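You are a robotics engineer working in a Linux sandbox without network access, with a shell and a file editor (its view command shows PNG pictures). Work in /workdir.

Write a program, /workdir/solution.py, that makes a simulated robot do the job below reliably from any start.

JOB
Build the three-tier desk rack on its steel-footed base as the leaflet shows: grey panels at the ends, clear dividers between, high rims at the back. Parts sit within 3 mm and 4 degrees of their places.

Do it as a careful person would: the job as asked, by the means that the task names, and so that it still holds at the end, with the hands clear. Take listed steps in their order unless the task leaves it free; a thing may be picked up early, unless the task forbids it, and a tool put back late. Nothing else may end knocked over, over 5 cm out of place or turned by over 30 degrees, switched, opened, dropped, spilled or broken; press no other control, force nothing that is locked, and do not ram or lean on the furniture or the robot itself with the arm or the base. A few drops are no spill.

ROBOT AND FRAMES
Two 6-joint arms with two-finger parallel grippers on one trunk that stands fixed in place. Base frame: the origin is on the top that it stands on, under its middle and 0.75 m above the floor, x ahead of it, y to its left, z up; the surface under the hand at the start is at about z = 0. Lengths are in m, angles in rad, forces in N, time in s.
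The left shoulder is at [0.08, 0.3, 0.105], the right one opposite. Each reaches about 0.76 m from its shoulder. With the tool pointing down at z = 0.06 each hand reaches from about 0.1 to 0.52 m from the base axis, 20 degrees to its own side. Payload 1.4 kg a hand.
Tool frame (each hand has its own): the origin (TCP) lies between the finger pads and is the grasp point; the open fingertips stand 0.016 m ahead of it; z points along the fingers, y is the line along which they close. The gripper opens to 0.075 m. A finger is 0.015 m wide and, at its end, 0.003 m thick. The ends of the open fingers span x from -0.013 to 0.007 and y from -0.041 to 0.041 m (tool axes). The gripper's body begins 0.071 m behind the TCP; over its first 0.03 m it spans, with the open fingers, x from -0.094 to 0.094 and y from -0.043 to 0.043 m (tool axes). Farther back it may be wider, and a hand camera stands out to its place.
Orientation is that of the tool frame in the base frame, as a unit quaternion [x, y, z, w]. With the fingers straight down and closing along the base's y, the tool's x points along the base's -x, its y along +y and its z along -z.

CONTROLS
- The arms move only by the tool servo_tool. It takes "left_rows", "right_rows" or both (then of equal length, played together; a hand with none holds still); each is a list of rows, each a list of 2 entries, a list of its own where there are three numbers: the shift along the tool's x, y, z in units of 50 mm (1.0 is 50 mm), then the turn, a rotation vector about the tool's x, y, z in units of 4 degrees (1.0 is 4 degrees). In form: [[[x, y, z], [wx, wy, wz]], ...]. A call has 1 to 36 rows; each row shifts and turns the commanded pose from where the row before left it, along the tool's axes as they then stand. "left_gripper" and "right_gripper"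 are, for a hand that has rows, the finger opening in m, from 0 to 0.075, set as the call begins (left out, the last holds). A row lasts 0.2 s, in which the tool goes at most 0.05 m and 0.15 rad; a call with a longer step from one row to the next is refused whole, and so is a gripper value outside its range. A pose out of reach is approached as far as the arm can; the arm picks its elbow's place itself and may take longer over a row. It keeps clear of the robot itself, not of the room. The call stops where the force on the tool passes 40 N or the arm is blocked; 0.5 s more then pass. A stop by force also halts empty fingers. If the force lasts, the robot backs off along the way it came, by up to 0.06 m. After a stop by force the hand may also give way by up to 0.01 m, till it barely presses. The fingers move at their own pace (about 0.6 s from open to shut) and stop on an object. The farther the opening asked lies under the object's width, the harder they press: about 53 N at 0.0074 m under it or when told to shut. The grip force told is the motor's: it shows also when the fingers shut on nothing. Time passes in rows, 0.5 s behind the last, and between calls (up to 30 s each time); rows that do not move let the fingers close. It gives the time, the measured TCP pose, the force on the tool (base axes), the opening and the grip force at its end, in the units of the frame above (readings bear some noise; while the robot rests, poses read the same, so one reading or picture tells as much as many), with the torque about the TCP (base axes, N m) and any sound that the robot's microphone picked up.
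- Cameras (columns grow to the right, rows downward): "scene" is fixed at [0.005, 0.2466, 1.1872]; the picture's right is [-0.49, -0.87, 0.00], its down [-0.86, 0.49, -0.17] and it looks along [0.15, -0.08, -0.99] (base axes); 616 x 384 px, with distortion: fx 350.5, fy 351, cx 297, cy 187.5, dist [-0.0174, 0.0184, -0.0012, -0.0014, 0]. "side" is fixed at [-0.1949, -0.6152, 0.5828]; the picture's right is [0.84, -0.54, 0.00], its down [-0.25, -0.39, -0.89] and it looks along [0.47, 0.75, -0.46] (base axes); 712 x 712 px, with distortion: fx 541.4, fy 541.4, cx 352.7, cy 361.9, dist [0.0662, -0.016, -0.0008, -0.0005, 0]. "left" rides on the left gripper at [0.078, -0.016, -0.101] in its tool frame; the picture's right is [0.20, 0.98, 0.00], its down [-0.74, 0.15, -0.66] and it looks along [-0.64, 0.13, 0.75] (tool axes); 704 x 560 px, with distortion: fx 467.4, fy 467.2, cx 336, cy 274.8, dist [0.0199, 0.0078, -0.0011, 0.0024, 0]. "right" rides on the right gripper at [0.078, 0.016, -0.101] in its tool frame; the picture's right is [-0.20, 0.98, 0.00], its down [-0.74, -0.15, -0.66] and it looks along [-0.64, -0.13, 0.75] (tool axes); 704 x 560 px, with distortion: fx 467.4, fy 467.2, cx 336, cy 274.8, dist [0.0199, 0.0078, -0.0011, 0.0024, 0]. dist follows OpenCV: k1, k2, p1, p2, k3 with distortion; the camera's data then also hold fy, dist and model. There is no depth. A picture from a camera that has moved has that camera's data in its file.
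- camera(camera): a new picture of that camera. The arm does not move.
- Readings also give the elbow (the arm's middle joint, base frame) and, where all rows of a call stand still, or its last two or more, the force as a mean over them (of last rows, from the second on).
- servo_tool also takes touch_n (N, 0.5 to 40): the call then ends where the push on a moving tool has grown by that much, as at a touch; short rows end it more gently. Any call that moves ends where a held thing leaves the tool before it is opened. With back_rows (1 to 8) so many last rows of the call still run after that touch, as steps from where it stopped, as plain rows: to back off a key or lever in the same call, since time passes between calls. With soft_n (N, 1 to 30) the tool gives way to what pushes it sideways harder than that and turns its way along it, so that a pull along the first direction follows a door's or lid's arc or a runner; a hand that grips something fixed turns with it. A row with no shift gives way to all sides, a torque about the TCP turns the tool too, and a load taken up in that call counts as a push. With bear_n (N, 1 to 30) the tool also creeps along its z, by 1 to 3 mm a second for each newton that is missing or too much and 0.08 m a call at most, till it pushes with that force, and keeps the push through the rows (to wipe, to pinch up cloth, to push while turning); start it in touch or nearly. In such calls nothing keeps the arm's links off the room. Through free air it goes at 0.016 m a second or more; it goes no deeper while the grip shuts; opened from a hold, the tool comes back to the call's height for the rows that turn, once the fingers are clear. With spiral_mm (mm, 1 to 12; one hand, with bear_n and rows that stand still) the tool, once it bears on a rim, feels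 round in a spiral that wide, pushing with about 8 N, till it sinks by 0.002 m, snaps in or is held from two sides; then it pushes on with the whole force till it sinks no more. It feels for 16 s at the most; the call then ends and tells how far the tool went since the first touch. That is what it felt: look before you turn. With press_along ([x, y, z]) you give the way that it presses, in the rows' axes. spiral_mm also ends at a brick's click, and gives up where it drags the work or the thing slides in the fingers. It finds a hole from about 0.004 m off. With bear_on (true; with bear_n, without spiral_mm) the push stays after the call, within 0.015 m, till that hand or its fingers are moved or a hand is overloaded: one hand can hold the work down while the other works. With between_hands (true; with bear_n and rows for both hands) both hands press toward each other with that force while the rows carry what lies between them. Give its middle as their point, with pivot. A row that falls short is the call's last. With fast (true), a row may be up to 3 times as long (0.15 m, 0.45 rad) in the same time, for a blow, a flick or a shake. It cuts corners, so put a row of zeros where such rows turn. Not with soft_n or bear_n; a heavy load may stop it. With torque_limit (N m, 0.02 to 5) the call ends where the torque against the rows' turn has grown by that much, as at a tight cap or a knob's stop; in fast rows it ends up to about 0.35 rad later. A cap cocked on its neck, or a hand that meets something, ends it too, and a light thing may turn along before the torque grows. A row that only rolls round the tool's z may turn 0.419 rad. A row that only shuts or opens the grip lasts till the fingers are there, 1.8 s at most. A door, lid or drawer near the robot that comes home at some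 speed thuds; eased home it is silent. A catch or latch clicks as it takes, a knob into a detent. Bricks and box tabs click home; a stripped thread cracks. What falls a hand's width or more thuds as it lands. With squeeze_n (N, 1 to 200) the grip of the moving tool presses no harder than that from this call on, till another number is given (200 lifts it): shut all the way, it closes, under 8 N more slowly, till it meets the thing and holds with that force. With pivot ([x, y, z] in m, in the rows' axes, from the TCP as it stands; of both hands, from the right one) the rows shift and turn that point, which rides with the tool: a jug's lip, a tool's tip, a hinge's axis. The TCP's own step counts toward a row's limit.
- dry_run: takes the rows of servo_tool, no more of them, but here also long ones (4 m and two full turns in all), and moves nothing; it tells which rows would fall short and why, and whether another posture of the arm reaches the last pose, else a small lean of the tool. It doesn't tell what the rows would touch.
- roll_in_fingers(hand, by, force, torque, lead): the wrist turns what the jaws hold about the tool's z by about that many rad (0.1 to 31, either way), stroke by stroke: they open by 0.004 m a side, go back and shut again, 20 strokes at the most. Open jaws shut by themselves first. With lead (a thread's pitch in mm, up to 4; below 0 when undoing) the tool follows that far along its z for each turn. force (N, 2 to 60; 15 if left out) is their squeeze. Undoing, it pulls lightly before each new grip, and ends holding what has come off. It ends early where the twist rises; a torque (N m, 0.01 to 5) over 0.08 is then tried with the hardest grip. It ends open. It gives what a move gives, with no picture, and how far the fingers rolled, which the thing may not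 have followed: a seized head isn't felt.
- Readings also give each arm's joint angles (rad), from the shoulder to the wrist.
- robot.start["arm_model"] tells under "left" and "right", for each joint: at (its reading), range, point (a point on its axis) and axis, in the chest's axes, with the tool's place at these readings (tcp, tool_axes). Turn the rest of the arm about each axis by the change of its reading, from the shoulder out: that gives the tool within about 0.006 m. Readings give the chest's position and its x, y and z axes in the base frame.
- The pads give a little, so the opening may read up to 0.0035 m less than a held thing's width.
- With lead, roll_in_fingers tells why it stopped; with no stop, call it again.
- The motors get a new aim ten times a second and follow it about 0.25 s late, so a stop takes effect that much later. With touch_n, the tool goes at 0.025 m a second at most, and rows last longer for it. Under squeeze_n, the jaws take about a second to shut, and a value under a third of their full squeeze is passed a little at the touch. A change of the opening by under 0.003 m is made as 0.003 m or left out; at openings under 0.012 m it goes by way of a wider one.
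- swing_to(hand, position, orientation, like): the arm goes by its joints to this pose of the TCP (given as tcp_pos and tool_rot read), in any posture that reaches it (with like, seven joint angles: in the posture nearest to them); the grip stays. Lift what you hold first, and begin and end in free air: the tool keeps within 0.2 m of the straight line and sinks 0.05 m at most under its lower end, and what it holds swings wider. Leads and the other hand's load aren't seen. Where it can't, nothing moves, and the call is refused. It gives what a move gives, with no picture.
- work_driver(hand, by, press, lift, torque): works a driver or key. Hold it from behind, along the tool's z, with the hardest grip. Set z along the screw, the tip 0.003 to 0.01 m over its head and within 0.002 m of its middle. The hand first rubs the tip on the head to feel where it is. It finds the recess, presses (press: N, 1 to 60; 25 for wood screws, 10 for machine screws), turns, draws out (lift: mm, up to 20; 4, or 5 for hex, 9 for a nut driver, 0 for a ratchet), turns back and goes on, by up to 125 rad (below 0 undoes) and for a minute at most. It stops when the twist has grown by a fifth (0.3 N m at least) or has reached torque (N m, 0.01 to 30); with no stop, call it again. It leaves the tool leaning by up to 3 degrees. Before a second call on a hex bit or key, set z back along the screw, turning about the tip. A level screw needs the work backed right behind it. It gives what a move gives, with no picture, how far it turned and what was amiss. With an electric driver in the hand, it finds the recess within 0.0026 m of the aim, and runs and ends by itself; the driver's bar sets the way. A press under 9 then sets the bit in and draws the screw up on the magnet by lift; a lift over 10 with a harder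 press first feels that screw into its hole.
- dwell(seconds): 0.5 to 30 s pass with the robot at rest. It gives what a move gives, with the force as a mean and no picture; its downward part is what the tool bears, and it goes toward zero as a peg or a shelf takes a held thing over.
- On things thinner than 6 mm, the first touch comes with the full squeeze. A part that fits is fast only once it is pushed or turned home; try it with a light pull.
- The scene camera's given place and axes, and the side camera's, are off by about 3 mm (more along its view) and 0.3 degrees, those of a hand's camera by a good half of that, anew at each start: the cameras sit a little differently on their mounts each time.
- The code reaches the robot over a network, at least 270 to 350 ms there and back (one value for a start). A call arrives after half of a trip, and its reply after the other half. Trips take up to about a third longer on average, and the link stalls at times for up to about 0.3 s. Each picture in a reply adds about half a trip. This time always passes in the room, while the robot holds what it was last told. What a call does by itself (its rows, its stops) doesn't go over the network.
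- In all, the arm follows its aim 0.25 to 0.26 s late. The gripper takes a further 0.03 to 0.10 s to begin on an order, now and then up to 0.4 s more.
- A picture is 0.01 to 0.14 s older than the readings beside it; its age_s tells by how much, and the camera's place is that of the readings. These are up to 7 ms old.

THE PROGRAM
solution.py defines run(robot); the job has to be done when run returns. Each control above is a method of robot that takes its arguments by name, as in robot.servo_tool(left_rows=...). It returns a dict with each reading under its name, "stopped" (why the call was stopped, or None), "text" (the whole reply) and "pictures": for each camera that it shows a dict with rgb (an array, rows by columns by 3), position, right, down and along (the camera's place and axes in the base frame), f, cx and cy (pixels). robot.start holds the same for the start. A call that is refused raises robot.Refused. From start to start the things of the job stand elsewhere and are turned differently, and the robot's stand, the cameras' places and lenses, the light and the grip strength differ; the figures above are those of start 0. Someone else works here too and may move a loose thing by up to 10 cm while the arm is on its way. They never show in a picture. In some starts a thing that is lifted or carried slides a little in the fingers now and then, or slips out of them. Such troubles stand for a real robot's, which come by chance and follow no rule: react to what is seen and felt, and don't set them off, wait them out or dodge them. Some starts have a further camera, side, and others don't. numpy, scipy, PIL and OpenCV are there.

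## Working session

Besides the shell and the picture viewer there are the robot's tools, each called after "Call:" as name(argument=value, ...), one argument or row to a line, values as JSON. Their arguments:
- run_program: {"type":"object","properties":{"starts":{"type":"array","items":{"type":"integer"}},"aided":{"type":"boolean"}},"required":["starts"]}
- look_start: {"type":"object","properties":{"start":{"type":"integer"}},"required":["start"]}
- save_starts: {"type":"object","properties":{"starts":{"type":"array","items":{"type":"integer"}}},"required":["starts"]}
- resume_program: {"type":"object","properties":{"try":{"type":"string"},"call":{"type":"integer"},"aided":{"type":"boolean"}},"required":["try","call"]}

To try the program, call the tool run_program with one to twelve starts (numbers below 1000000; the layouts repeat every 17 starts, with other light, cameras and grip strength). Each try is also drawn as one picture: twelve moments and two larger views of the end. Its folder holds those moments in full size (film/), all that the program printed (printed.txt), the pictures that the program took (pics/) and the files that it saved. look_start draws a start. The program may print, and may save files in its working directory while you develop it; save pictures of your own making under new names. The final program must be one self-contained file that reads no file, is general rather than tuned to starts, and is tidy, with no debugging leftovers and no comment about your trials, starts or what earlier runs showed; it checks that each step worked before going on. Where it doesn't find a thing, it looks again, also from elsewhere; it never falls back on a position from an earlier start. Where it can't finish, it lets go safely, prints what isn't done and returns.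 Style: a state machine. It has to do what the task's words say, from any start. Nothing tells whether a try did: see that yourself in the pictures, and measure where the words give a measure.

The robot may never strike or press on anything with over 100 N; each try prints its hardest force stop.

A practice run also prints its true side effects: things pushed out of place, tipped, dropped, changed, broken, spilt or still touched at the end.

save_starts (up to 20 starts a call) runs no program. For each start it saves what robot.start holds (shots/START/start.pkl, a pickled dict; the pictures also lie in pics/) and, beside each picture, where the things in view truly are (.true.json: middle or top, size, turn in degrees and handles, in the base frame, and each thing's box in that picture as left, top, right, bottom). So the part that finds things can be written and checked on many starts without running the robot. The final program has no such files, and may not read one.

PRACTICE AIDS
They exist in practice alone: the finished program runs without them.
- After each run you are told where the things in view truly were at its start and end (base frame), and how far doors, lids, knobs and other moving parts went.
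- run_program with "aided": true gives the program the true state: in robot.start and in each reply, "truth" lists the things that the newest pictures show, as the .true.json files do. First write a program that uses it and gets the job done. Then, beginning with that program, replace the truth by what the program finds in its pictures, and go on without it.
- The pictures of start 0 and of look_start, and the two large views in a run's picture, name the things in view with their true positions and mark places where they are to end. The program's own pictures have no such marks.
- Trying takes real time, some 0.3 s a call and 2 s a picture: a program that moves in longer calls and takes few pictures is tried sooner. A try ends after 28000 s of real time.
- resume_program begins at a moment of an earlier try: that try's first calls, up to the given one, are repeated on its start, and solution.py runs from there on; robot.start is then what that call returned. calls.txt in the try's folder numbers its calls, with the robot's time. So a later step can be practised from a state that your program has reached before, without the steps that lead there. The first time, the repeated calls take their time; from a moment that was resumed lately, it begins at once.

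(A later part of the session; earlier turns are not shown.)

Call:
run_program(
  starts=[352,353,354,355,356,357,358,359,360,361,362,363],
  aided=false,
)

```text
start 352: the program ran to its end; ended at 832 s after 289 calls; force stops 0; side effects: none; picture: runs/034_start352/film.png
truly, at the start (base frame, m): rack base middle [0.24, 0.037, 0.029], turned 57.0 degrees; grey end panel middle [0.293, -0.165, 0.055], turned -90.0 degrees; clear rack divider middle [0.293, -0.209, 0.055], turned -90.0 degrees; grey end panel middle [0.293, -0.253, 0.055], turned -90.0 degrees; black rack shelf middle [0.211, 0.426, 0.025], turned -95.0 degrees; grey end panel middle [0.293, -0.297, 0.055], turned -90.0 degrees; clear rack divider middle [0.293, -0.341, 0.055], turned -90.0 degrees; grey end panel middle [0.293, -0.385, 0.055], turned -90.0 degrees; black rack shelf middle [0.525, 0.437, 0.025], turned 126.0 degrees; leaflet middle [0.618, -0.143, 0.133], turned -87.0 degrees
truly, at the end (base frame, m): rack base middle [0.285, 0.014, 0.029], turned 145.0 degrees; grey end panel middle [0.183, 0.085, 0.171], turned -35.0 degrees; clear rack divider middle [0.314, -0.007, 0.171], turned -35.0 degrees; grey end panel middle [0.184, 0.086, 0.069], turned -35.0 degrees; black rack shelf middle [0.284, 0.013, 0.237], turned 145.0 degrees; grey end panel middle [0.386, -0.058, 0.069], turned -35.0 degrees; clear rack divider middle [0.314, -0.007, 0.069], turned -35.0 degrees; grey end panel middle [0.386, -0.058, 0.171], turned -35.0 degrees; black rack shelf middle [0.285, 0.014, 0.135], turned 145.0 degrees; leaflet middle [0.618, -0.143, 0.133], turned -87.0 degrees
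The rack is built.

start 353: the program ran to its end; ended at 1037 s after 357 calls; force stops 0; side effects: none; picture: runs/034_start353/film.png
truly, at the start (base frame, m): rack base middle [0.202, 0.16, 0.029], turned 83.0 degrees; grey end panel middle [0.243, -0.115, 0.055], turned -90.0 degrees; clear rack divider middle [0.243, -0.159, 0.055], turned -90.0 degrees; grey end panel middle [0.243, -0.203, 0.055], turned -90.0 degrees; black rack shelf middle [0.102, 0.491, 0.025], turned 157.0 degrees; grey end panel middle [0.243, -0.247, 0.055], turned -90.0 degrees; clear rack divider middle [0.243, -0.291, 0.055], turned -90.0 degrees; grey end panel middle [0.243, -0.335, 0.055], turned -90.0 degrees; black rack shelf middle [0.383, 0.248, 0.025], turned -83.0 degrees; leaflet middle [0.522, -0.196, 0.133], turned -92.0 degrees
truly, at the end (base frame, m): rack base middle [0.228, 0.041, 0.029], turned -23.0 degrees; grey end panel middle [0.342, -0.007, 0.171], turned -23.0 degrees; clear rack divider middle [0.195, 0.056, 0.171], turned -23.0 degrees; grey end panel middle [0.114, 0.091, 0.171], turned -23.0 degrees; black rack shelf middle [0.228, 0.043, 0.237], turned -23.0 degrees; clear rack divider middle [0.195, 0.056, 0.069], turned -23.0 degrees; grey end panel middle [0.114, 0.091, 0.069], turned -23.0 degrees; black rack shelf middle [0.228, 0.042, 0.135], turned -23.0 degrees; leaflet middle [0.522, -0.196, 0.133], turned -92.0 degrees
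Setback in grasp: the shelf has left the fingers
The rack is built.

start 354: the program ran to its end; ended at 980 s after 334 calls; force stops 0; side effects: none; picture: runs/034_start354/film.png
truly, at the start (base frame, m): rack base middle [0.331, -0.135, 0.029], turned -92.0 degrees; grey end panel middle [0.293, -0.365, 0.055], turned -90.0 degrees; clear rack divider middle [0.293, -0.409, 0.055], turned -90.0 degrees; grey end panel middle [0.293, -0.453, 0.055], turned -90.0 degrees; black rack shelf middle [0.188, 0.098, 0.025], turned -88.0 degrees; grey end panel middle [0.293, -0.497, 0.055], turned -90.0 degrees; clear rack divider middle [0.293, -0.541, 0.055], turned -90.0 degrees; grey end panel middle [0.293, -0.585, 0.055], turned -90.0 degrees; black rack shelf middle [0.399, 0.223, 0.025], turned -83.0 degrees; leaflet middle [0.562, -0.493, 0.133], turned -97.0 degrees
truly, at the end (base frame, m): rack base middle [0.412, -0.125, 0.029], turned 164.0 degrees; grey end panel middle [0.293, -0.091, 0.069], turned -16.0 degrees; clear rack divider middle [0.446, -0.135, 0.069], turned -16.0 degrees; grey end panel middle [0.293, -0.091, 0.171], turned -16.0 degrees; black rack shelf middle [0.412, -0.125, 0.135], turned 164.0 degrees; grey end panel middle [0.531, -0.16, 0.171], turned -16.0 degrees; clear rack divider middle [0.446, -0.135, 0.171], turned -16.0 degrees; grey end panel middle [0.531, -0.16, 0.069], turned -16.0 degrees; black rack shelf middle [0.412, -0.125, 0.237], turned 164.0 degrees; leaflet middle [0.562, -0.493, 0.133], turned -97.0 degrees
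Setback in approach: the shelf is not where it was
The rack is built.

start 355: the program ran to its end; ended at 881 s after 312 calls; force stops 0; side effects: none; picture: runs/034_start355/film.png
truly, at the start (base frame, m): rack base middle [0.288, 0.197, 0.029], turned -104.0 degrees; grey end panel middle [0.293, -0.015, 0.055], turned -90.0 degrees; clear rack divider middle [0.293, -0.059, 0.055], turned -90.0 degrees; grey end panel middle [0.293, -0.103, 0.055], turned -90.0 degrees; black rack shelf middle [0.176, 0.587, 0.025], turned 110.0 degrees; grey end panel middle [0.293, -0.147, 0.055], turned -90.0 degrees; clear rack divider middle [0.293, -0.191, 0.055], turned -90.0 degrees; grey end panel middle [0.293, -0.235, 0.055], turned -90.0 degrees; black rack shelf middle [0.483, 0.583, 0.025], turned 129.0 degrees; leaflet middle [0.52, 0.033, 0.133], turned -90.0 degrees
truly, at the end (base frame, m): rack base middle [0.236, 0.096, 0.029], turned -7.0 degrees; grey end panel middle [0.359, 0.082, 0.171], turned -7.0 degrees; clear rack divider middle [0.113, 0.111, 0.069], turned -7.0 degrees; grey end panel middle [0.113, 0.112, 0.171], turned -7.0 degrees; black rack shelf middle [0.236, 0.097, 0.135], turned -7.0 degrees; grey end panel middle [0.2, 0.101, 0.069], turned -7.0 degrees; black rack shelf middle [0.236, 0.096, 0.237], turned -7.0 degrees; leaflet middle [0.52, 0.033, 0.133], turned -90.0 degrees
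The rack is built.

start 356: the program ran to its end; ended at 876 s after 309 calls; force stops 0; side effects: none; picture: runs/034_start356/film.png
truly, at the start (base frame, m): rack base middle [0.346, 0.317, 0.029], turned -93.0 degrees; grey end panel middle [0.293, 0.135, 0.055], turned -90.0 degrees; clear rack divider middle [0.293, 0.091, 0.055], turned -90.0 degrees; grey end panel middle [0.293, 0.047, 0.055], turned -90.0 degrees; black rack shelf middle [0.135, 0.607, 0.025], turned -101.0 degrees; grey end panel middle [0.293, 0.003, 0.055], turned -90.0 degrees; clear rack divider middle [0.293, -0.041, 0.055], turned -90.0 degrees; grey end panel middle [0.293, -0.085, 0.055], turned -90.0 degrees; black rack shelf middle [0.382, 0.699, 0.025], turned -37.0 degrees; leaflet middle [0.558, 0.124, 0.133], turned -82.0 degrees
truly, at the end (base frame, m): rack base middle [0.356, 0.46, 0.029], turned 167.0 degrees; grey end panel middle [0.235, 0.49, 0.171], turned -14.0 degrees; clear rack divider middle [0.391, 0.452, 0.069], turned -14.0 degrees; grey end panel middle [0.476, 0.432, 0.069], turned -14.0 degrees; black rack shelf middle [0.356, 0.461, 0.135], turned 166.0 degrees; grey end panel middle [0.235, 0.49, 0.069], turned -14.0 degrees; clear rack divider middle [0.391, 0.452, 0.171], turned -14.0 degrees; grey end panel middle [0.476, 0.431, 0.171], turned -14.0 degrees; black rack shelf middle [0.356, 0.461, 0.237], turned 166.0 degrees
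The rack is built.

start 357: the simulator could not run this start; take another

start 358: the program ran to its end; ended at 851 s after 300 calls; force stops 0; side effects: none; picture: runs/034_start358/film.png
truly, at the start (base frame, m): rack base middle [0.213, 0.114, 0.029], turned -79.0 degrees; grey end panel middle [0.243, -0.115, 0.055], turned -90.0 degrees; clear rack divider middle [0.243, -0.159, 0.055], turned -90.0 degrees; grey end panel middle [0.243, -0.203, 0.055], turned -90.0 degrees; black rack shelf middle [0.156, 0.528, 0.025], turned -83.0 degrees; grey end panel middle [0.243, -0.247, 0.055], turned -90.0 degrees; clear rack divider middle [0.243, -0.291, 0.055], turned -90.0 degrees; grey end panel middle [0.243, -0.335, 0.055], turned -90.0 degrees; black rack shelf middle [0.467, 0.403, 0.025], turned -91.0 degrees; leaflet middle [0.53, -0.068, 0.133], turned -101.0 degrees
truly, at the end (base frame, m): rack base middle [0.219, 0.054, 0.029], turned 143.0 degrees; grey end panel middle [0.121, 0.129, 0.171], turned -37.0 degrees; clear rack divider middle [0.249, 0.033, 0.171], turned -37.0 degrees; grey end panel middle [0.319, -0.019, 0.171], turned -37.0 degrees; black rack shelf middle [0.22, 0.055, 0.135], turned 143.0 degrees; grey end panel middle [0.12, 0.129, 0.069], turned -37.0 degrees; clear rack divider middle [0.248, 0.033, 0.069], turned -37.0 degrees; grey end panel middle [0.319, -0.02, 0.069], turned -37.0 degrees; black rack shelf middle [0.22, 0.055, 0.237], turned 143.0 degrees; leaflet middle [0.53, -0.068, 0.133], turned -101.0 degrees
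The rack is built.

start 359: the program ran to its end; ended at 811 s after 285 calls; force stops 0; side effects: none; picture: runs/034_start359/film.png
truly, at the start (base frame, m): rack base middle [0.233, 0.358, 0.029], turned -84.0 degrees; grey end panel middle [0.293, 0.135, 0.055], turned -90.0 degrees; clear rack divider middle [0.293, 0.091, 0.055], turned -90.0 degrees; grey end panel middle [0.293, 0.047, 0.055], turned -90.0 degrees; black rack shelf middle [0.184, 0.707, 0.025], turned -76.0 degrees; grey end panel middle [0.293, 0.003, 0.055], turned -90.0 degrees; clear rack divider middle [0.293, -0.041, 0.055], turned -90.0 degrees; grey end panel middle [0.293, -0.085, 0.055], turned -90.0 degrees; black rack shelf middle [0.544, 0.551, 0.025], turned -142.0 degrees; leaflet middle [0.627, 0.13, 0.133], turned -90.0 degrees
truly, at the end (base frame, m): rack base middle [0.366, 0.235, 0.029], turned 131.0 degrees; grey end panel middle [0.285, 0.329, 0.069], turned -49.0 degrees; clear rack divider middle [0.39, 0.208, 0.069], turned -49.0 degrees; grey end panel middle [0.448, 0.142, 0.069], turned -49.0 degrees; black rack shelf middle [0.367, 0.235, 0.135], turned 131.0 degrees; grey end panel middle [0.285, 0.329, 0.171], turned -49.0 degrees; clear rack divider middle [0.39, 0.208, 0.171], turned -49.0 degrees; grey end panel middle [0.448, 0.142, 0.171], turned -49.0 degrees; black rack shelf middle [0.367, 0.235, 0.237], turned 131.0 degrees; leaflet middle [0.627, 0.13, 0.133], turned -90.0 degrees
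The rack is built.

start 360: the program ran to its end; ended at 795 s after 291 calls; force stops 0; side effects: none; picture: runs/034_start360/film.png
truly, at the start (base frame, m): rack base middle [0.295, 0.242, 0.029], turned 136.0 degrees; grey end panel middle [0.293, 0.035, 0.055], turned -90.0 degrees; clear rack divider middle [0.293, -0.009, 0.055], turned -90.0 degrees; grey end panel middle [0.293, -0.053, 0.055], turned -90.0 degrees; black rack shelf middle [0.152, 0.574, 0.025], turned -45.0 degrees; grey end panel middle [0.293, -0.097, 0.055], turned -90.0 degrees; clear rack divider middle [0.293, -0.141, 0.055], turned -90.0 degrees; grey end panel middle [0.293, -0.185, 0.055], turned -90.0 degrees; black rack shelf middle [0.429, 0.627, 0.025], turned -104.0 degrees; leaflet middle [0.584, -0.049, 0.133], turned -94.0 degrees
truly, at the end (base frame, m): rack base middle [0.311, 0.187, 0.029], turned 142.0 degrees; grey end panel middle [0.213, 0.264, 0.171], turned -38.0 degrees; clear rack divider middle [0.339, 0.166, 0.171], turned -38.0 degrees; grey end panel middle [0.409, 0.112, 0.171], turned -38.0 degrees; black rack shelf middle [0.311, 0.188, 0.237], turned 142.0 degrees; grey end panel middle [0.213, 0.264, 0.069], turned -38.0 degrees; grey end panel middle [0.408, 0.111, 0.069], turned -38.0 degrees; black rack shelf middle [0.311, 0.188, 0.135], turned 142.0 degrees
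The rack is built.

start 361: the program ran to its end; ended at 938 s after 312 calls; force stops 0; side effects: none; picture: runs/034_start361/film.png
truly, at the start (base frame, m): rack base middle [0.243, 0.134, 0.029], turned -70.0 degrees; grey end panel middle [0.243, -0.115, 0.055], turned -90.0 degrees; clear rack divider middle [0.243, -0.159, 0.055], turned -90.0 degrees; grey end panel middle [0.243, -0.203, 0.055], turned -90.0 degrees; black rack shelf middle [0.162, 0.561, 0.025], turned 132.0 degrees; grey end panel middle [0.243, -0.247, 0.055], turned -90.0 degrees; clear rack divider middle [0.243, -0.291, 0.055], turned -90.0 degrees; grey end panel middle [0.243, -0.335, 0.055], turned -90.0 degrees; black rack shelf middle [0.475, 0.388, 0.025], turned 88.0 degrees; leaflet middle [0.516, -0.102, 0.133], turned -94.0 degrees
truly, at the end (base frame, m): rack base middle [0.215, 0.044, 0.029], turned -31.0 degrees; grey end panel middle [0.109, 0.109, 0.171], turned -31.0 degrees; clear rack divider middle [0.184, 0.064, 0.171], turned -31.0 degrees; grey end panel middle [0.321, -0.02, 0.171], turned -31.0 degrees; black rack shelf middle [0.215, 0.045, 0.135], turned -31.0 degrees; grey end panel middle [0.109, 0.109, 0.069], turned -31.0 degrees; clear rack divider middle [0.184, 0.063, 0.069], turned -31.0 degrees; grey end panel middle [0.321, -0.02, 0.069], turned -31.0 degrees; black rack shelf middle [0.215, 0.045, 0.237], turned -31.0 degrees; leaflet middle [0.516, -0.102, 0.133], turned -94.0 degrees
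Setback in approach: the base is not where it was
Setback in grasp: the base has left the fingers
The rack is built.

start 362: the program ran to its end; ended at 890 s after 317 calls; force stops 0; side effects: none; picture: runs/034_start362/film.png
truly, at the start (base frame, m): rack base middle [0.25, 0.034, 0.029], turned 82.0 degrees; grey end panel middle [0.293, -0.165, 0.055], turned -90.0 degrees; clear rack divider middle [0.293, -0.209, 0.055], turned -90.0 degrees; grey end panel middle [0.293, -0.253, 0.055], turned -90.0 degrees; black rack shelf middle [0.185, 0.385, 0.025], turned -91.0 degrees; grey end panel middle [0.293, -0.297, 0.055], turned -90.0 degrees; clear rack divider middle [0.293, -0.341, 0.055], turned -90.0 degrees; grey end panel middle [0.293, -0.385, 0.055], turned -90.0 degrees; black rack shelf middle [0.482, 0.365, 0.025], turned 87.0 degrees; leaflet middle [0.539, -0.212, 0.133], turned -85.0 degrees
truly, at the end (base frame, m): rack base middle [0.233, 0.025, 0.029], turned -36.0 degrees; grey end panel middle [0.333, -0.049, 0.069], turned -36.0 degrees; black rack shelf middle [0.233, 0.024, 0.237], turned -36.0 degrees; grey end panel middle [0.133, 0.098, 0.069], turned -36.0 degrees; clear rack divider middle [0.204, 0.046, 0.069], turned -36.0 degrees; grey end panel middle [0.333, -0.049, 0.171], turned -36.0 degrees; black rack shelf middle [0.233, 0.025, 0.135], turned -36.0 degrees; leaflet middle [0.539, -0.212, 0.133], turned -85.0 degrees
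The rack is built.

start 363: the program ran to its end; ended at 1048 s after 372 calls; force stops 0; side effects: none; picture: runs/034_start363/film.png
truly, at the start (base frame, m): rack base middle [0.268, 0.206, 0.029], turned -92.0 degrees; grey end panel middle [0.243, -0.015, 0.055], turned -90.0 degrees; clear rack divider middle [0.243, -0.059, 0.055], turned -90.0 degrees; grey end panel middle [0.243, -0.103, 0.055], turned -90.0 degrees; black rack shelf middle [0.128, 0.581, 0.025], turned -99.0 degrees; grey end panel middle [0.243, -0.147, 0.055], turned -90.0 degrees; clear rack divider middle [0.243, -0.191, 0.055], turned -90.0 degrees; grey end panel middle [0.243, -0.235, 0.055], turned -90.0 degrees; black rack shelf middle [0.459, 0.601, 0.025], turned -66.0 degrees; leaflet middle [0.485, -0.008, 0.133], turned -97.0 degrees
truly, at the end (base frame, m): rack base middle [0.212, 0.102, 0.029], turned -9.0 degrees; grey end panel middle [0.335, 0.084, 0.069], turned -9.0 degrees; clear rack divider middle [0.177, 0.108, 0.171], turned -9.0 degrees; grey end panel middle [0.09, 0.12, 0.171], turned -9.0 degrees; black rack shelf middle [0.212, 0.102, 0.135], turned -9.0 degrees; grey end panel middle [0.335, 0.084, 0.171], turned -8.0 degrees; clear rack divider middle [0.177, 0.108, 0.069], turned -9.0 degrees; grey end panel middle [0.09, 0.121, 0.069], turned -9.0 degrees; black rack shelf middle [0.212, 0.102, 0.237], turned -8.0 degrees; leaflet middle [0.485, -0.008, 0.133], turned -97.0 degrees
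Setback in approach: the shelf is not where it was
Setback in sight: it is not clear just where the grey panel is
The rack is built.
```

```bash
cd /workdir; md5sum solution.py; ls src dev | head -80; ls runs | tail -15; wc -l solution.py src/*
```

```text
187d06628077af296a37a7ff8573f331  solution.py
dev:
alignstat.py
base0.py
bl.pkl
build.sh
d7.pkl
dbg.py
dbg2.py
doubtstat.py
dry_rows.pkl
e1.py
e2.py
e3.py
e4.py
e5.py
e6.py
e7.py
e8.py
ed.py
end024.txt
endoff.py
enh.py
exp_dry.py
f3.txt
fake.py
fit4.pkl
fk.sh
flip.py
inject.py
kin0.py
lay.py
lays.py
lays.sh
lays2.py
lean.py
lib0.py
load.py
mont.py
moves.py
mv0.py
n1.py
n2.py
noside.py
o0.txt
o1.txt
o14.txt
o3.txt
off.py
old.py
ov
peck.py
plainreplay.py
rackstat.py
reach.pkl
rec.pkl
replay.py
resurvey.py
seats.py
seatstat.py
sets.pkl
shove.py
slides.py
snap
snap.py
snap2.py
sol012.py
sonly.py
src012
src014
src015
src018
src019
src023
src029
src034
src_v1
t1.py
t10.py
t11.py
t12.py
032_start350
032_start351
033_start326
033_start341
034_start352
034_start353
034_start354
034_start355
034_start356
034_start358
034_start359
034_start360
034_start361
034_start362
034_start363
  2354 solution.py
   194 src/a_geometry.py
   109 src/b_shapes.py
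   240 src/c_vision.py
   189 src/d_world.py
   286 src/e_arm.py
   281 src/f_route.py
   301 src/g_plan.py
   161 src/h_survey.py
   593 src/i_machine.py
  4708 total
```

```bash
cd /workdir; ls runs/034_start355; cat runs/034_start355/printed.txt; ls runs/034_start355/pics | wc -l; head -60 runs/034_start355/calls.txt
```

```text
calls.txt
film
film.png
pics
printed.txt
solution.py
The rack is built.
240
1 1.0 s swing_to
2 3.6 s servo_tool
3 4.7 s swing_to
4 7.4 s servo_tool
5 13.9 s servo_tool
6 20.4 s servo_tool
7 20.8 s camera
8 21.3 s camera
9 27.8 s servo_tool
10 33.7 s servo_tool
11 34.1 s camera
12 34.7 s camera
13 58.2 s servo_tool
14 58.6 s camera
15 64.8 s servo_tool
16 65.1 s camera
17 71.4 s servo_tool
18 71.8 s camera
19 75.4 s servo_tool
20 75.7 s camera
21 82.1 s servo_tool
22 82.4 s camera
23 87.2 s servo_tool
24 87.6 s camera
25 115.8 s servo_tool
26 116.2 s camera
27 125.3 s servo_tool
28 125.6 s camera
29 138.0 s servo_tool
30 139.7 s servo_tool
31 140.1 s camera
32 149.1 s servo_tool
33 149.5 s camera
34 183.3 s servo_tool
35 183.6 s camera
36 186.8 s servo_tool
37 187.2 s camera
38 189.9 s servo_tool
39 190.3 s camera
40 193.1 s servo_tool
41 196.8 s servo_tool
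42 197.2 s camera
43 206.8 s servo_tool
44 207.1 s camera
45 210.3 s servo_tool
46 213.1 s servo_tool
47 214.4 s servo_tool
48 216.5 s servo_tool
49 220.2 s servo_tool
50 220.6 s camera
51 228.7 s servo_tool
52 229.1 s camera
53 233.4 s servo_tool
54 233.7 s camera
55 238.6 s servo_tool
56 238.9 s camera
57 243.2 s servo_tool
58 246.9 s servo_tool
59 247.2 s camera
60 253.9 s servo_tool
```

```bash
cd /workdir; cat src/i_machine.py
```

```text
# ---------------------------------------------------------------- looking for things

NUDGE = sigmas([10, 10, 0], [0, 0, 3])
SLIDE = sigmas([6, 0.1, 6], [0.7, 6, 0.3])
SLIPPED = sigmas([2, 8, 8], [8, 2.5, 2.5])
CREEP = sigmas([0.6, 0.02, 0.6], [0.12, 0.7, 0.05])
ASKEW = sigmas([1.5, 1.5, 4], [2, 2, 1])
CHARTED = sigmas([12, 12, 5], [0.3, 0.3, 4])
VAGUE = sigmas([80, 80, 0], [0, 0, 10])
SHOVED = sigmas([18, 18, 1], [0.3, 0.3, 6])
SHOVES = [frame([0.05 * (i + j / 2), 0.043 * j, 0])
          for i, j in itertools.product(range(-2, 3), repeat=2) if abs(i + j) < 3]
NEAR, FAR = 0.23, 0.42


class Eyes:
    """Takes pictures, and keeps what is believed of the things in step with them."""

    def __init__(self, world):
        self.world, self.fixed = world, [name for name in world.cameras if name not in SIDES]

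    def look(self, name, *wanted, loose=None):
        """Takes a picture and learns from it; returns the fits by thing."""
        return self.study(self.world.picture(name), wanted, loose)

    def study(self, picture, wanted=(), loose=None, ignored=None):
        """Fits all that stands on the table, then the wanted parts singly. Wanted things may
        have been nudged or have slid in the fingers; a loose one may sit askew."""
        world, fits = self.world, {}
        for thing in world.things:
            if thing.parent is None and thing is not ignored:
                slack = (NUDGE, np.eye(4)) if set(thing.family()) & set(wanted) else None
                fits[thing] = world.see(picture, thing.family(), slack)
        for thing in wanted:
            if isinstance(thing.parent, Arm):
                fits[thing] = world.see(picture, [thing], (SLIDE, inv(thing.pose)))
            elif thing.parent:
                slack = (ASKEW, np.eye(4)) if thing is loose else None
                fits[thing] = world.see(picture, [thing], slack)
        picture.eye = world.cameras[picture.name].where()
        return fits

    def watch(self, arms, things, afresh=False, distance=NEAR, marks=None):
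        """Takes one of the arms to where its camera sees the things best, and returns it."""
        views = [(*viewpoint(arm, things, afresh, distance, marks), arm)
                 for arm in arms if not arm.load]
        return next((arm for joints, _, arm in sorted(views, key=lambda view: view[1])
                     if joints is not None and go(arm, joints)), None)

    def confirm(self, thing):
        """Looks for a part from up to three good places; tells whether it was seen."""
        for afresh in (False, True, True):
            arm = self.watch(self.world.arms.values(), [thing], afresh)
            if arm and self.look(arm.side, thing, loose=thing)[thing].found():
                return True
        return False

    def locate(self, thing, guesses, sigma, pictures):
        """Gives a thing the one of some guessed poses that fits the pictures best."""
        trials = []
        for guess in guesses:
            thing.put(guess, sigma, thing.parent)
            fits = [self.world.fit(picture, thing.family()) for picture in pictures]
            trials.append((guess, fits))
        guess, fits = max(trials, key=lambda trial: sum(fit.evidence() for fit in trial[1]))
        thing.put(guess, sigma, thing.parent)
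        return max(fits, key=Fit.evidence)

    def regain(self, panel, names):
        """Looks with some cameras for a held panel that may have slipped far in the fingers."""
        last, down = panel.pose, -panel.parent.where()[2, :3]
        pictures = [self.world.picture(name) for name in names]
        for picture in pictures:
            self.study(picture)
        slips = [frame(depth * down, angle * DEG * Y)
                 for depth in (0, 0.018) for angle in range(-40, 41, 20)]
        fit = self.locate(panel, slips @ last, SLIPPED, pictures)
        if fit.found():
            self.world.accept(fit)
        else:
            panel.pose = last

    def seek(self, thing):
        """Looks from afar for a thing that may have been moved; tells whether it was found."""
        world, last = self.world, thing.pose
        for afresh in (False, True):
            arm = self.watch(world.arms.values(), thing.family(), afresh, FAR)
            pictures = [world.picture(name) for name in self.fixed + ([arm.side] if arm else [])]
            for picture in pictures:
                self.study(picture, ignored=thing)
            fit = self.locate(thing, [shove @ last for shove in SHOVES], SHOVED, pictures)
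            if fit.sure():
                world.accept(fit)
                for picture in pictures:
                    world.see(picture, thing.family())
                return True
            thing.put(last, CHARTED)
        return False

    def face(self, thing, pictures):
        """Turns a thing half round if it fits the pictures better so; tells how clear that is."""
        scores = []
        for _ in range(2):
            thing.put(thing.pose @ HALF_TURN, CHARTED)
            fits = [self.world.fit(picture, thing.family()) for picture in pictures]
            scores.append(sum(fit.score for fit in fits))
        if scores[0] > scores[1]:
            thing.put(thing.pose @ HALF_TURN, CHARTED)
        return abs(scores[0] - scores[1])

    def place(self, wanted, chart, fixed):
        """Gives each wanted thing its likeliest place by a chart and the fixed cameras' views."""
        world = self.world
        unplaced, world.lost = world.lost, list(wanted)
        for thing in wanted:
            count = 6 if thing.shape is HOLDER else 1
            guesses = chart.candidates(thing.shape, world.things)[:count]
            guesses += [thing.pose] * (thing.shape is HOLDER and thing not in unplaced)
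            if not guesses:
                continue
            world.lost.remove(thing)
            thing.put(lift(guesses[0], 0.004), CHARTED)
            if thing.shape in (SHELF, BASE):
                self.face(thing, fixed)
            else:
                if guesses[1:]:
                    self.locate(thing, guesses, CHARTED, fixed[-len(self.fixed):])
                thing.rest()
            vague = VAGUE
            for picture in fixed:
                fit = world.fit(picture, thing.family())
                if fit.found():
                    thing.loosen(vague)
                    fit.slacken(spread_of(vague))
                    world.accept(fit)
                    vague = 0 * VAGUE

    def examine(self, thing, picture):
        """Whether a close picture shows a thing, and whether it is plain how that is turned."""
        self.study(picture, ignored=thing)
        if thing.shape is HOLDER:
            by_a_slot = frame(np.outer([0, -0.044, 0.044], X))
            self.locate(thing, thing.pose @ by_a_slot, CHARTED, [picture])
        plain = self.face(thing, [picture]) > 0.05
        seen = self.world.see(picture, thing.family(), (NUDGE, np.eye(4))).sure()
        picture.eye = self.world.cameras[picture.name].where()
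        return seen, plain


# ---------------------------------------------------------------- the job

ROUGHLY = sigmas(1.5, 1)
ENTRY = {PANEL: 0.0157, SHELF: 0.008}
OFF_RIM = {PANEL: (0, -0.004), SHELF: (0, 0)}
LEADING_EDGE = {PANEL: frame(-0.049 * Z), SHELF: np.eye(4), BASE: np.eye(4)}
CLOSELY = {PANEL: sigmas([0.8, 1.2, 2], [1, 1.2, 0.8]), SHELF: sigmas([0.8, 1, 2], [1, 0.6, 0.4]),
           BASE: sigmas(2, 1)}
WIGGLE = np.array([(2.5, 0), (-2.5, 0), (-2.5, -2), (4.5, -2), (4.5, 2), (-4.5, 2), (0, 0)]) / 1000
RAISED = np.array([0, -0.25, 1.65, 1.35, 0, 0])
UNSURE, UPRIGHT, MOST_TRIES, MOST_ATTEMPTS = 0.0045, 0.0012, 4, 14


class Builder:
    """The state machine: each state is a method that returns the next one, or None at the end."""

    def __init__(self, robot):
        self.world = world = World(robot)
        self.eyes, self.setbacks = Eyes(world), (Trouble, robot.Refused, ValueError, LookupError)
        self.trays = [world.add("shelf", SHELF, np.eye(4), CHARTED) for _ in range(3)]
        self.leaflet = world.add("leaflet", LEAFLET, np.eye(4), CHARTED)
        self.holder = world.add("holder", HOLDER, np.eye(4), CHARTED)
        self.panels = [world.add("panel", PANEL, place, sigmas([0.7, 0.7, 0.3], [0.4, 0.8, 0.4]),
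                                 self.holder) for place in HOLDER_PLACES]
        for rank, panel in enumerate(self.panels):
            panel.grey = rank >= 2
        world.lost = self.trays + [self.leaflet, self.holder]
        self.shades, self.unverified = {}, []
        self.base, self.sited, self.move, self.observers = None, False, None, []
        self.tries = 0          # to seat the present part
        self.attempts = 0       # plans and setbacks since the rack last grew
        self.rechecked = False  # whether the things of the present move were sought and found

    def work(self):
        state = self.begin
        while state:
            try:
                state = state()
            except self.setbacks as trouble:
                print(f"Setback in {state.__name__}: {trouble}")
                self.attempts += 1
                state = self.recover if self.attempts < 1.5 * MOST_ATTEMPTS else self.give_up

    # ------------------------------------------------------------ how things stand

    def rack(self):
        """The trays that are in place, from the base up."""
        return [thing for thing in self.base.family() if thing.shape is not PANEL]

    def lose(self, thing):
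        """Forgets where a thing is, and raises the alarm."""
        thing.move_under(None, CHARTED)
        self.world.lost.append(thing)
        raise Trouble(f"the {thing.name} is not where it should be")

    def expect(self, arm, *wanted):
        """Looks with an arm's camera, and returns the fits. If what the first thing stands on is
        plainly not there, that has been moved or, if it was found just now, the arm is off."""
        fits, root = self.eyes.look(arm.side, *wanted), wanted[0].root()
        if fits[root].missing() and not self.rechecked:
            raise Trouble(f"the {root.name} is not where it was")
        if fits[root].missing() and not fits[wanted[0]].found():
            arm.unlearn()
            return self.eyes.look(arm.side, *wanted)
        return fits

    def insist(self, thing, other):
        """Makes sure that a thing's place, as seen from another, is known well enough to go on."""
        if self.world.doubt(thing, other).max() > UNSURE:
            raise Trouble(f"it is not clear just where the {thing.name} is")

    def sort_panels(self):
        """Takes the lightest panels in the holder for the clear ones; tells if that is plain."""
        shade = {panel: np.mean(self.shades[panel] or 0) for panel in self.holder.family()[1:]}
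        panels, clear = sorted(shade, key=shade.get, reverse=True), sum(not p.grey for p in shade)
        for rank, panel in enumerate(panels):
            panel.grey = rank >= clear
            panel.name = "grey panel" if panel.grey else "clear divider"
        return clear in (0, len(panels)) or (
            all(self.shades[panel] for panel in panels)
            and shade[panels[clear - 1]] > shade[panels[clear]] + 0.1)

    def verify(self, thing):
        """Looks closely at a thing, from up to three places, till it is plain what it is; tells
        whether the last picture showed it."""
        seen, family, arms = False, thing.family(), self.world.arms.values()
        ledge = None if self.base or thing is self.holder else LEDGE
        self.shades.update({member: [] for member in family})
        for afresh in (False, True, True):
            arm = self.eyes.watch(arms, family[1:] or family, afresh, marks=ledge)
            if arm is None:
                continue
            picture = self.world.picture(arm.side)
            seen, plain = self.eyes.examine(thing, picture)
            if seen and thing is self.holder:
                for panel, values in lightness(picture, family[1:]).items():
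                    self.shades[panel] += values
                plain = self.sort_panels()
            elif seen and ledge is not None:
                self.shades[thing] += values_on(picture, tones(picture)[..., 0], thing, ledge)
                plain = plain and len(self.shades[thing]) > 30
            if seen and plain:
                break
        return seen

    def name_base(self):
        """The base is the tray whose steel foot stands out around it as a ledge."""
        steel = {tray: np.mean(self.shades[tray] + [0] * 10) for tray in self.trays}
        second, first = sorted(steel, key=steel.get)[-2:]
        if steel[first] < steel[second] + 0.6:
            self.unverified += [first, second]
            raise Trouble("it is not clear which tray is the base")
        self.base, first.name, first.shape = first, "base", BASE

    # ------------------------------------------------------------ handling

    def held_at(self, height, aside=(0, 0)):
        """Arguments for a glide that brings the held thing to a height over its place, and
        aside from it along the axes of its support."""
        move, thing = self.move, self.move.thing
        pose = lift(move.target() @ frame(np.r_[aside, 0] @ move.place[:3, :3]), height)
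        return pose @ inv(thing.pose), thing.pose @ LEADING_EDGE[thing.shape], CLOSELY[thing.shape]

    def push(self, way, force):
        """Sets the held thing upright, lowers it by some way at the most, and presses on it."""
        move, thing, edge = self.move, self.move.thing, LEADING_EDGE[self.move.thing.shape]
        miss = twist(inv(move.target() @ edge) @ thing.where() @ edge)
        miss[2:5] = max(miss[2] - way, 0), 0, 0
        move.arm.press(move.target() @ edge @ untwist(miss) @ inv(thing.pose @ edge), force)
        thing.loosen(CREEP, inv(thing.pose))

    def feel(self, entry):
        """Lowers the held thing into the mouths of its slots, at that height over its place.
        Where it comes down beside them it is wiggled, and then lifted and aimed anew."""
        move, arm, aside = self.move, self.move.arm, np.zeros(2)
        for _ in range(3):
            arm.glide(*self.held_at(entry - 0.006, aside), step=0.003, rest=2, free=False)
            stray = move.place[:2, :2] @ move.misses()[::2, :2].mean(0)
            if move.height() > entry - 0.003:
                tools = np.array([self.held_at(move.height() - 0.002, way)[0] for way in WIGGLE])
                arm.follow(arm.solve(tools).repeat(3, 0) + arm.bearing(2.5), free=False)
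            if move.height() < entry - 0.002:
                return
            aside = np.clip(aside - 0.7 * stray, -0.005, 0.005)
            arm.glide(*self.held_at(entry + 0.006, aside), step=0.003, free=False)

    def observe(self):
        for name in self.observers:
            self.eyes.look(name, self.move.support, self.move.thing)

    def fall(self):
        """Takes it that the thing fell straight down: on a place of its move, or the table."""
        move, thing = self.move, self.move.thing
        move.arm.load, at = None, thing.where()
        for place, support in (move.origin, (move.place, move.support)):
            if support and norm((support.where() @ place - at)[:2, 3]) < 0.04:
                return thing.put(place, (1 if thing.shape is PANEL else 3) * ASKEW, support)
        height = self.world.level(at[None, :3, 3])[0] - thing.corners()[0, 2]
        thing.put(frame(np.r_[at[:2, 3], height], heading(at) * Z), CHARTED)
        if thing.shape is PANEL:
            self.world.lost.append(thing)

    def lay_down(self, arm):
        """Lowers what a hand holds onto whatever is under it, and takes it as left there."""
        if arm.load and arm.pinches():
            depths = np.arange(0, 0.5, 0.003)
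            spheres = place_balls(lift(arm.load.where(), -depths), LOAD_BALLS[arm.load.shape])
            solids = surroundings(self.world, [arm.load])
            depth = depths[(np.minimum(box_gaps(spheres, solids), heights(spheres)) <= 0).argmax()]
            arm.follow(arm.line(lift(arm.where(), -depth), 0.005), free=False)
        if arm.load:
            arm.load.move_under(None, CHARTED)
        arm.load = None

    def draw_back(self, arm):
        """Lifts a hand out from among the things, with its fingers open unless it holds one."""
        if not arm.load and arm.opening < OPENING:
            arm.set_fingers(OPENING)
        hand = coarse_balls(arm, arm.joints())[BALLS_TO_HAND:]
        if box_gaps(hand, surroundings(self.world, [arm.load])) < 0:
            rise(arm, PANEL)

    # ------------------------------------------------------------ states

    def begin(self):
        """Draws both hands up and back from whatever may stand around them."""
        for arm in self.world.arms.values():
            arm.follow(np.linspace(arm.joints(), RAISED, 10)[1:], rest=0, free=False)
        return self.survey

    def survey(self):
        """Looks over the whole table for what has no known place: with the fixed cameras while
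        the arms swing aside, then with the hands' cameras."""
        world, wanted, chart, fixed = self.world, list(self.world.lost), Chart(), []
        arms = [arm for arm in world.arms.values() if not arm.load]
        self.unverified += [thing for thing in wanted
                            if thing not in self.unverified + [self.leaflet]]
        for pan in (1.2, -0.55):
            for arm in arms:
                go_lookout(arm, pan)
            for name in self.eyes.fixed:
                fixed.append(world.picture(name))
                chart.add(fixed[-1])
        self.eyes.place(wanted, chart, fixed)
        for arm, pan in itertools.product(arms, (-0.55, 0.35, 1.2)):
            if go_lookout(arm, pan):
                picture = world.picture(arm.side)
                world.bear_on(picture)
                self.eyes.study(picture)
                chart.add(picture)
        self.eyes.place(wanted, chart, fixed)
        world.table_top = chart.table_top(table_points(world))
        if world.lost:
            raise Trouble(f"the {world.lost[0].name} is nowhere to be seen")
        return self.identify

    def identify(self):
        """Finds out how each tray is turned, which is the base, and which panels are clear."""
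        while self.unverified:
            if not self.verify(self.unverified[0]):
                self.lose(self.unverified[0])
            self.unverified.pop(0)
        if self.base is None:
            self.name_base()
        for tray in self.trays:
            if tray.parent is None:
                tray.rest()
        return self.choose

    def choose(self):
        """Picks the next move in the leaflet's order, unless the present one is not over."""
        move, complete = self.move, len(self.rack()) == len(self.trays)
        self.tries, self.attempts = 0, self.attempts + 1
        if move and move.arm.load:
            return self.carry
        if move and move.support and move.thing.parent is move.support and not move.made():
            return self.approach if self.attempts < MOST_ATTEMPTS else self.give_up
        if complete:
            return self.finish
        if self.attempts >= MOST_ATTEMPTS:
            return self.give_up
        if not self.sited:
            self.move = Sites(self.world, self.base).move()
            self.sited = self.move is None
        if self.sited:
            self.move = next_move(self.world, self.base)
        if self.move.quality < -0.3:
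            raise Trouble(f"no arm reaches for the {self.move.thing.name}")
        return self.approach

    def approach(self):
        """Brings the open fingers round the thing, looking on the way."""
        thing, arm, grip = self.move.thing, self.move.arm, self.move.grip
        arm.opening = OPENING
        if self.world.doubt(thing, arm).max() > 0.008 and self.eyes.watch([arm], [thing]):
            self.eyes.look(arm.side, thing)
        travel(arm, hover(arm, thing.where() @ grip, thing.shape))
        self.expect(arm, thing)
        arm.glide(lift(thing.where() @ grip, HOVER[thing.shape] - 0.005), np.eye(4), ROUGHLY)
        self.expect(arm, thing)
        self.insist(thing, arm)
        arm.settle(thing.where() @ grip, np.eye(4), ROUGHLY)
        self.expect(arm, thing)
        if norm((thing.where() @ grip - arm.where())[:3, 3]) > 0.003:
            arm.settle(thing.where() @ grip, np.eye(4), ROUGHLY)
        return self.grasp

    def grasp(self):
        """Pinches and lifts the thing, and looks how it hangs in the fingers."""
        thing, arm, grip = self.move.thing, self.move.arm, self.move.grip
        arm.set_fingers(0, 5)
        if not arm.pinches():
            raise Trouble(f"the fingers missed the {thing.name}")
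        shift = twist(inv(arm.where()) @ thing.where() @ grip) * [1, 0, 1, 0, 1, 0]
        thing.put(untwist(shift) @ inv(grip), sigmas(0.2, 0.1), arm)
        thing.loosen(sigmas([1.5, 0.3, 1.5], [1, 1, 0.5]), grip)
        arm.load = thing
        rise(arm, thing.shape)
        if self.eyes.look(arm.side, thing)[thing].missing() and thing.shape is not PANEL:
            self.lay_down(arm)
            self.lose(thing)
        return self.carry

    def carry(self):
        """Brings the thing over its place."""
        move, thing, arm = self.move, self.move.thing, self.move.arm
        travel(arm, hover(arm, self.held_at(0)[0], thing.shape))
        thing.loosen(CREEP, inv(thing.pose))
        return self.sight if move.support else self.set_down

    def set_down(self):
        """Sets a tray on the table."""
        self.eyes.look(self.move.arm.side, self.move.thing)
        self.move.arm.settle(*self.held_at(0.012), tries=2)
        self.push(0.02, 2)
        return self.release

    def sight(self):
        """Finds out how the thing hangs over its place. Its own hand's camera cannot well tell
        how it has slid in the fingers, so the other one looks on, and at need the fixed ones."""
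        thing, support, arm = self.move.thing, self.move.support, self.move.arm
        self.observers, helped = [arm.side], False
        if self.expect(arm, support, thing)[thing].score < 0.2:
            thing.loosen(SLIDE, inv(thing.pose))
        if self.eyes.watch([arm.other], [support, thing], self.tries > 1):
            self.observers.append(arm.other.side)
            fits = self.expect(arm.other, support, thing)
            helped = fits[support].found() and fits[thing].found()
        if not helped or self.world.doubt(thing, support)[:2].max() > 0.002:
            self.observers += self.eyes.fixed
        if thing.shape is PANEL and self.world.doubt(thing, arm).max() > UNSURE:
            self.eyes.regain(thing, self.observers[1:])
        self.insist(thing, support)
        return self.align

    def align(self):
        """Lines the thing up just over its slots; a panel comes down clear of the rim."""
        move, thing, arm = self.move, self.move.thing, self.move.arm
        low = ENTRY[thing.shape] + 0.006
        for _ in range(5):
            near = abs(move.misses()[::2, :2]).max() < 0.008
            high = move.misses()[:, 2].min() > low + 0.005
            if high or not near:
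                arm.settle(*self.held_at(HOVER[thing.shape], OFF_RIM[thing.shape]), tries=2)
            if high and near:
                arm.glide(*self.held_at(low, OFF_RIM[thing.shape]))
            if near:
                arm.settle(*self.held_at(low))
            self.observe()
            if near and (abs(move.misses()[::2, :2]) < [0.0013, 0.002]).all():
                break
        return self.seat

    def seat(self):
        """Feels the thing into its slots and pushes it home."""
        move, thing, arm = self.move, self.move.thing, self.move.arm
        entry = ENTRY[thing.shape]
        self.feel(entry)
        for way, force in ((0.02, 2.5), (0.002, 5), (0.002, 7)):
            if move.height() > entry - 0.002:
                break
            self.push(way, force)
            self.observe()
            if move.misses()[:, 2].max() < 0.004:
                break
        if move.misses()[:, 2].max() < 0.8 * entry:
            return self.straighten if thing.shape is SHELF else self.release
        self.tries += 1
        if self.tries >= MOST_TRIES:
            raise Trouble(f"the {thing.name} does not go in")
        arm.glide(lift(arm.where(), 0.015), np.eye(4), ROUGHLY, step=0.005, free=False)
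        return self.sight

    def straighten(self):
        """A tier leans when its shelf is pushed sideways, and may stay so: draws it upright."""
        move = self.move
        for _ in range(3):
            along, across, height = move.misses().mean(0)
            if abs(along) < UPRIGHT:
                break
            move.arm.glide(*self.held_at(height - 0.001, (0, across)), rest=2, free=False)
            self.observe()
        return self.release

    def release(self):
        """Lets go; a part in its slots centres itself."""
        move, thing, arm = self.move, self.move.thing, self.move.arm
        if move.support:
            thing.put(move.place, sigmas([0.7, 0.7, 1.2], 0.6), move.support)
        else:
            thing.move_under(None, sigmas(1.5, 1))
            thing.rest()
        arm.load, self.sited, self.rechecked = None, True, False
        arm.relax()
        arm.set_fingers(OPENING)
        rise(arm, thing.shape)
        return self.check

    def check(self):
        """Looks whether the thing has stayed where it was put; if it sits badly, takes it again."""
        move, thing = self.move, self.move.thing
        seen = self.eyes.look(move.arm.side, thing, loose=thing)[thing].found()
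        if not seen or move.support and not move.made():
            if move.support:
                thing.put(move.place, 0.5 * ASKEW, move.support)
            if not self.eyes.confirm(thing):
                self.lose(thing)
        if move.support and not move.made():
            self.tries += 1
            if self.tries >= MOST_TRIES:
                raise Trouble(f"the {thing.name} does not sit well")
            return self.approach
        if move.support in self.rack():
            thing.put(move.place, sigmas(0.5, 0.3), move.support)
            self.attempts = 0
        self.move = None
        return self.choose

    def finish(self):
        """Takes both hands well clear of the rack."""
        for arm in self.world.arms.values():
            retire(arm)
        print("The rack is built.")

    def recover(self):
        """Gets clear after a setback and finds out what has changed. A part that has given
        trouble again is looked at closely or, if it is held, taken back."""
        world, move = self.world, self.move
        if move and move.arm.load and not move.arm.pinches():
            self.fall()
        for arm in world.arms.values():
            self.draw_back(arm)
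        if move and not world.lost:
            thing, held = move.thing, move.arm.load
            for root in dict.fromkeys(part.root() for part in (move.support, thing) if part):
                if root.parent is None and not self.eyes.seek(root) and root is not self.holder:
                    self.lose(root)
            if thing.parent in self.rack() and not self.eyes.confirm(thing):
                self.lose(thing)
            if thing.parent is None and self.rechecked and thing not in self.unverified:
                self.unverified.append(thing)
            if held and move.troubled:
                move.turn_back()
            move.troubled, self.rechecked = bool(held) and not move.troubled, True
        if any(thing.shape is PANEL for thing in world.lost):
            return self.give_up
        return self.survey if world.lost else self.identify

    def give_up(self):
        """Sets down what is still held, draws the hands back, and tells what is not done."""
        for step, arm in itertools.product((self.lay_down, self.draw_back, retire),
                                           self.world.arms.values()):
            with contextlib.suppress(*self.setbacks):
                step(arm)
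        placed = self.base.family() if self.base else []
        left = [thing.name for thing in self.trays + self.panels
                if thing not in placed or self.move and thing is self.move.thing]
        print("Not done; not in place:", ", ".join(left))


def run(robot):
    Builder(robot).work()
```

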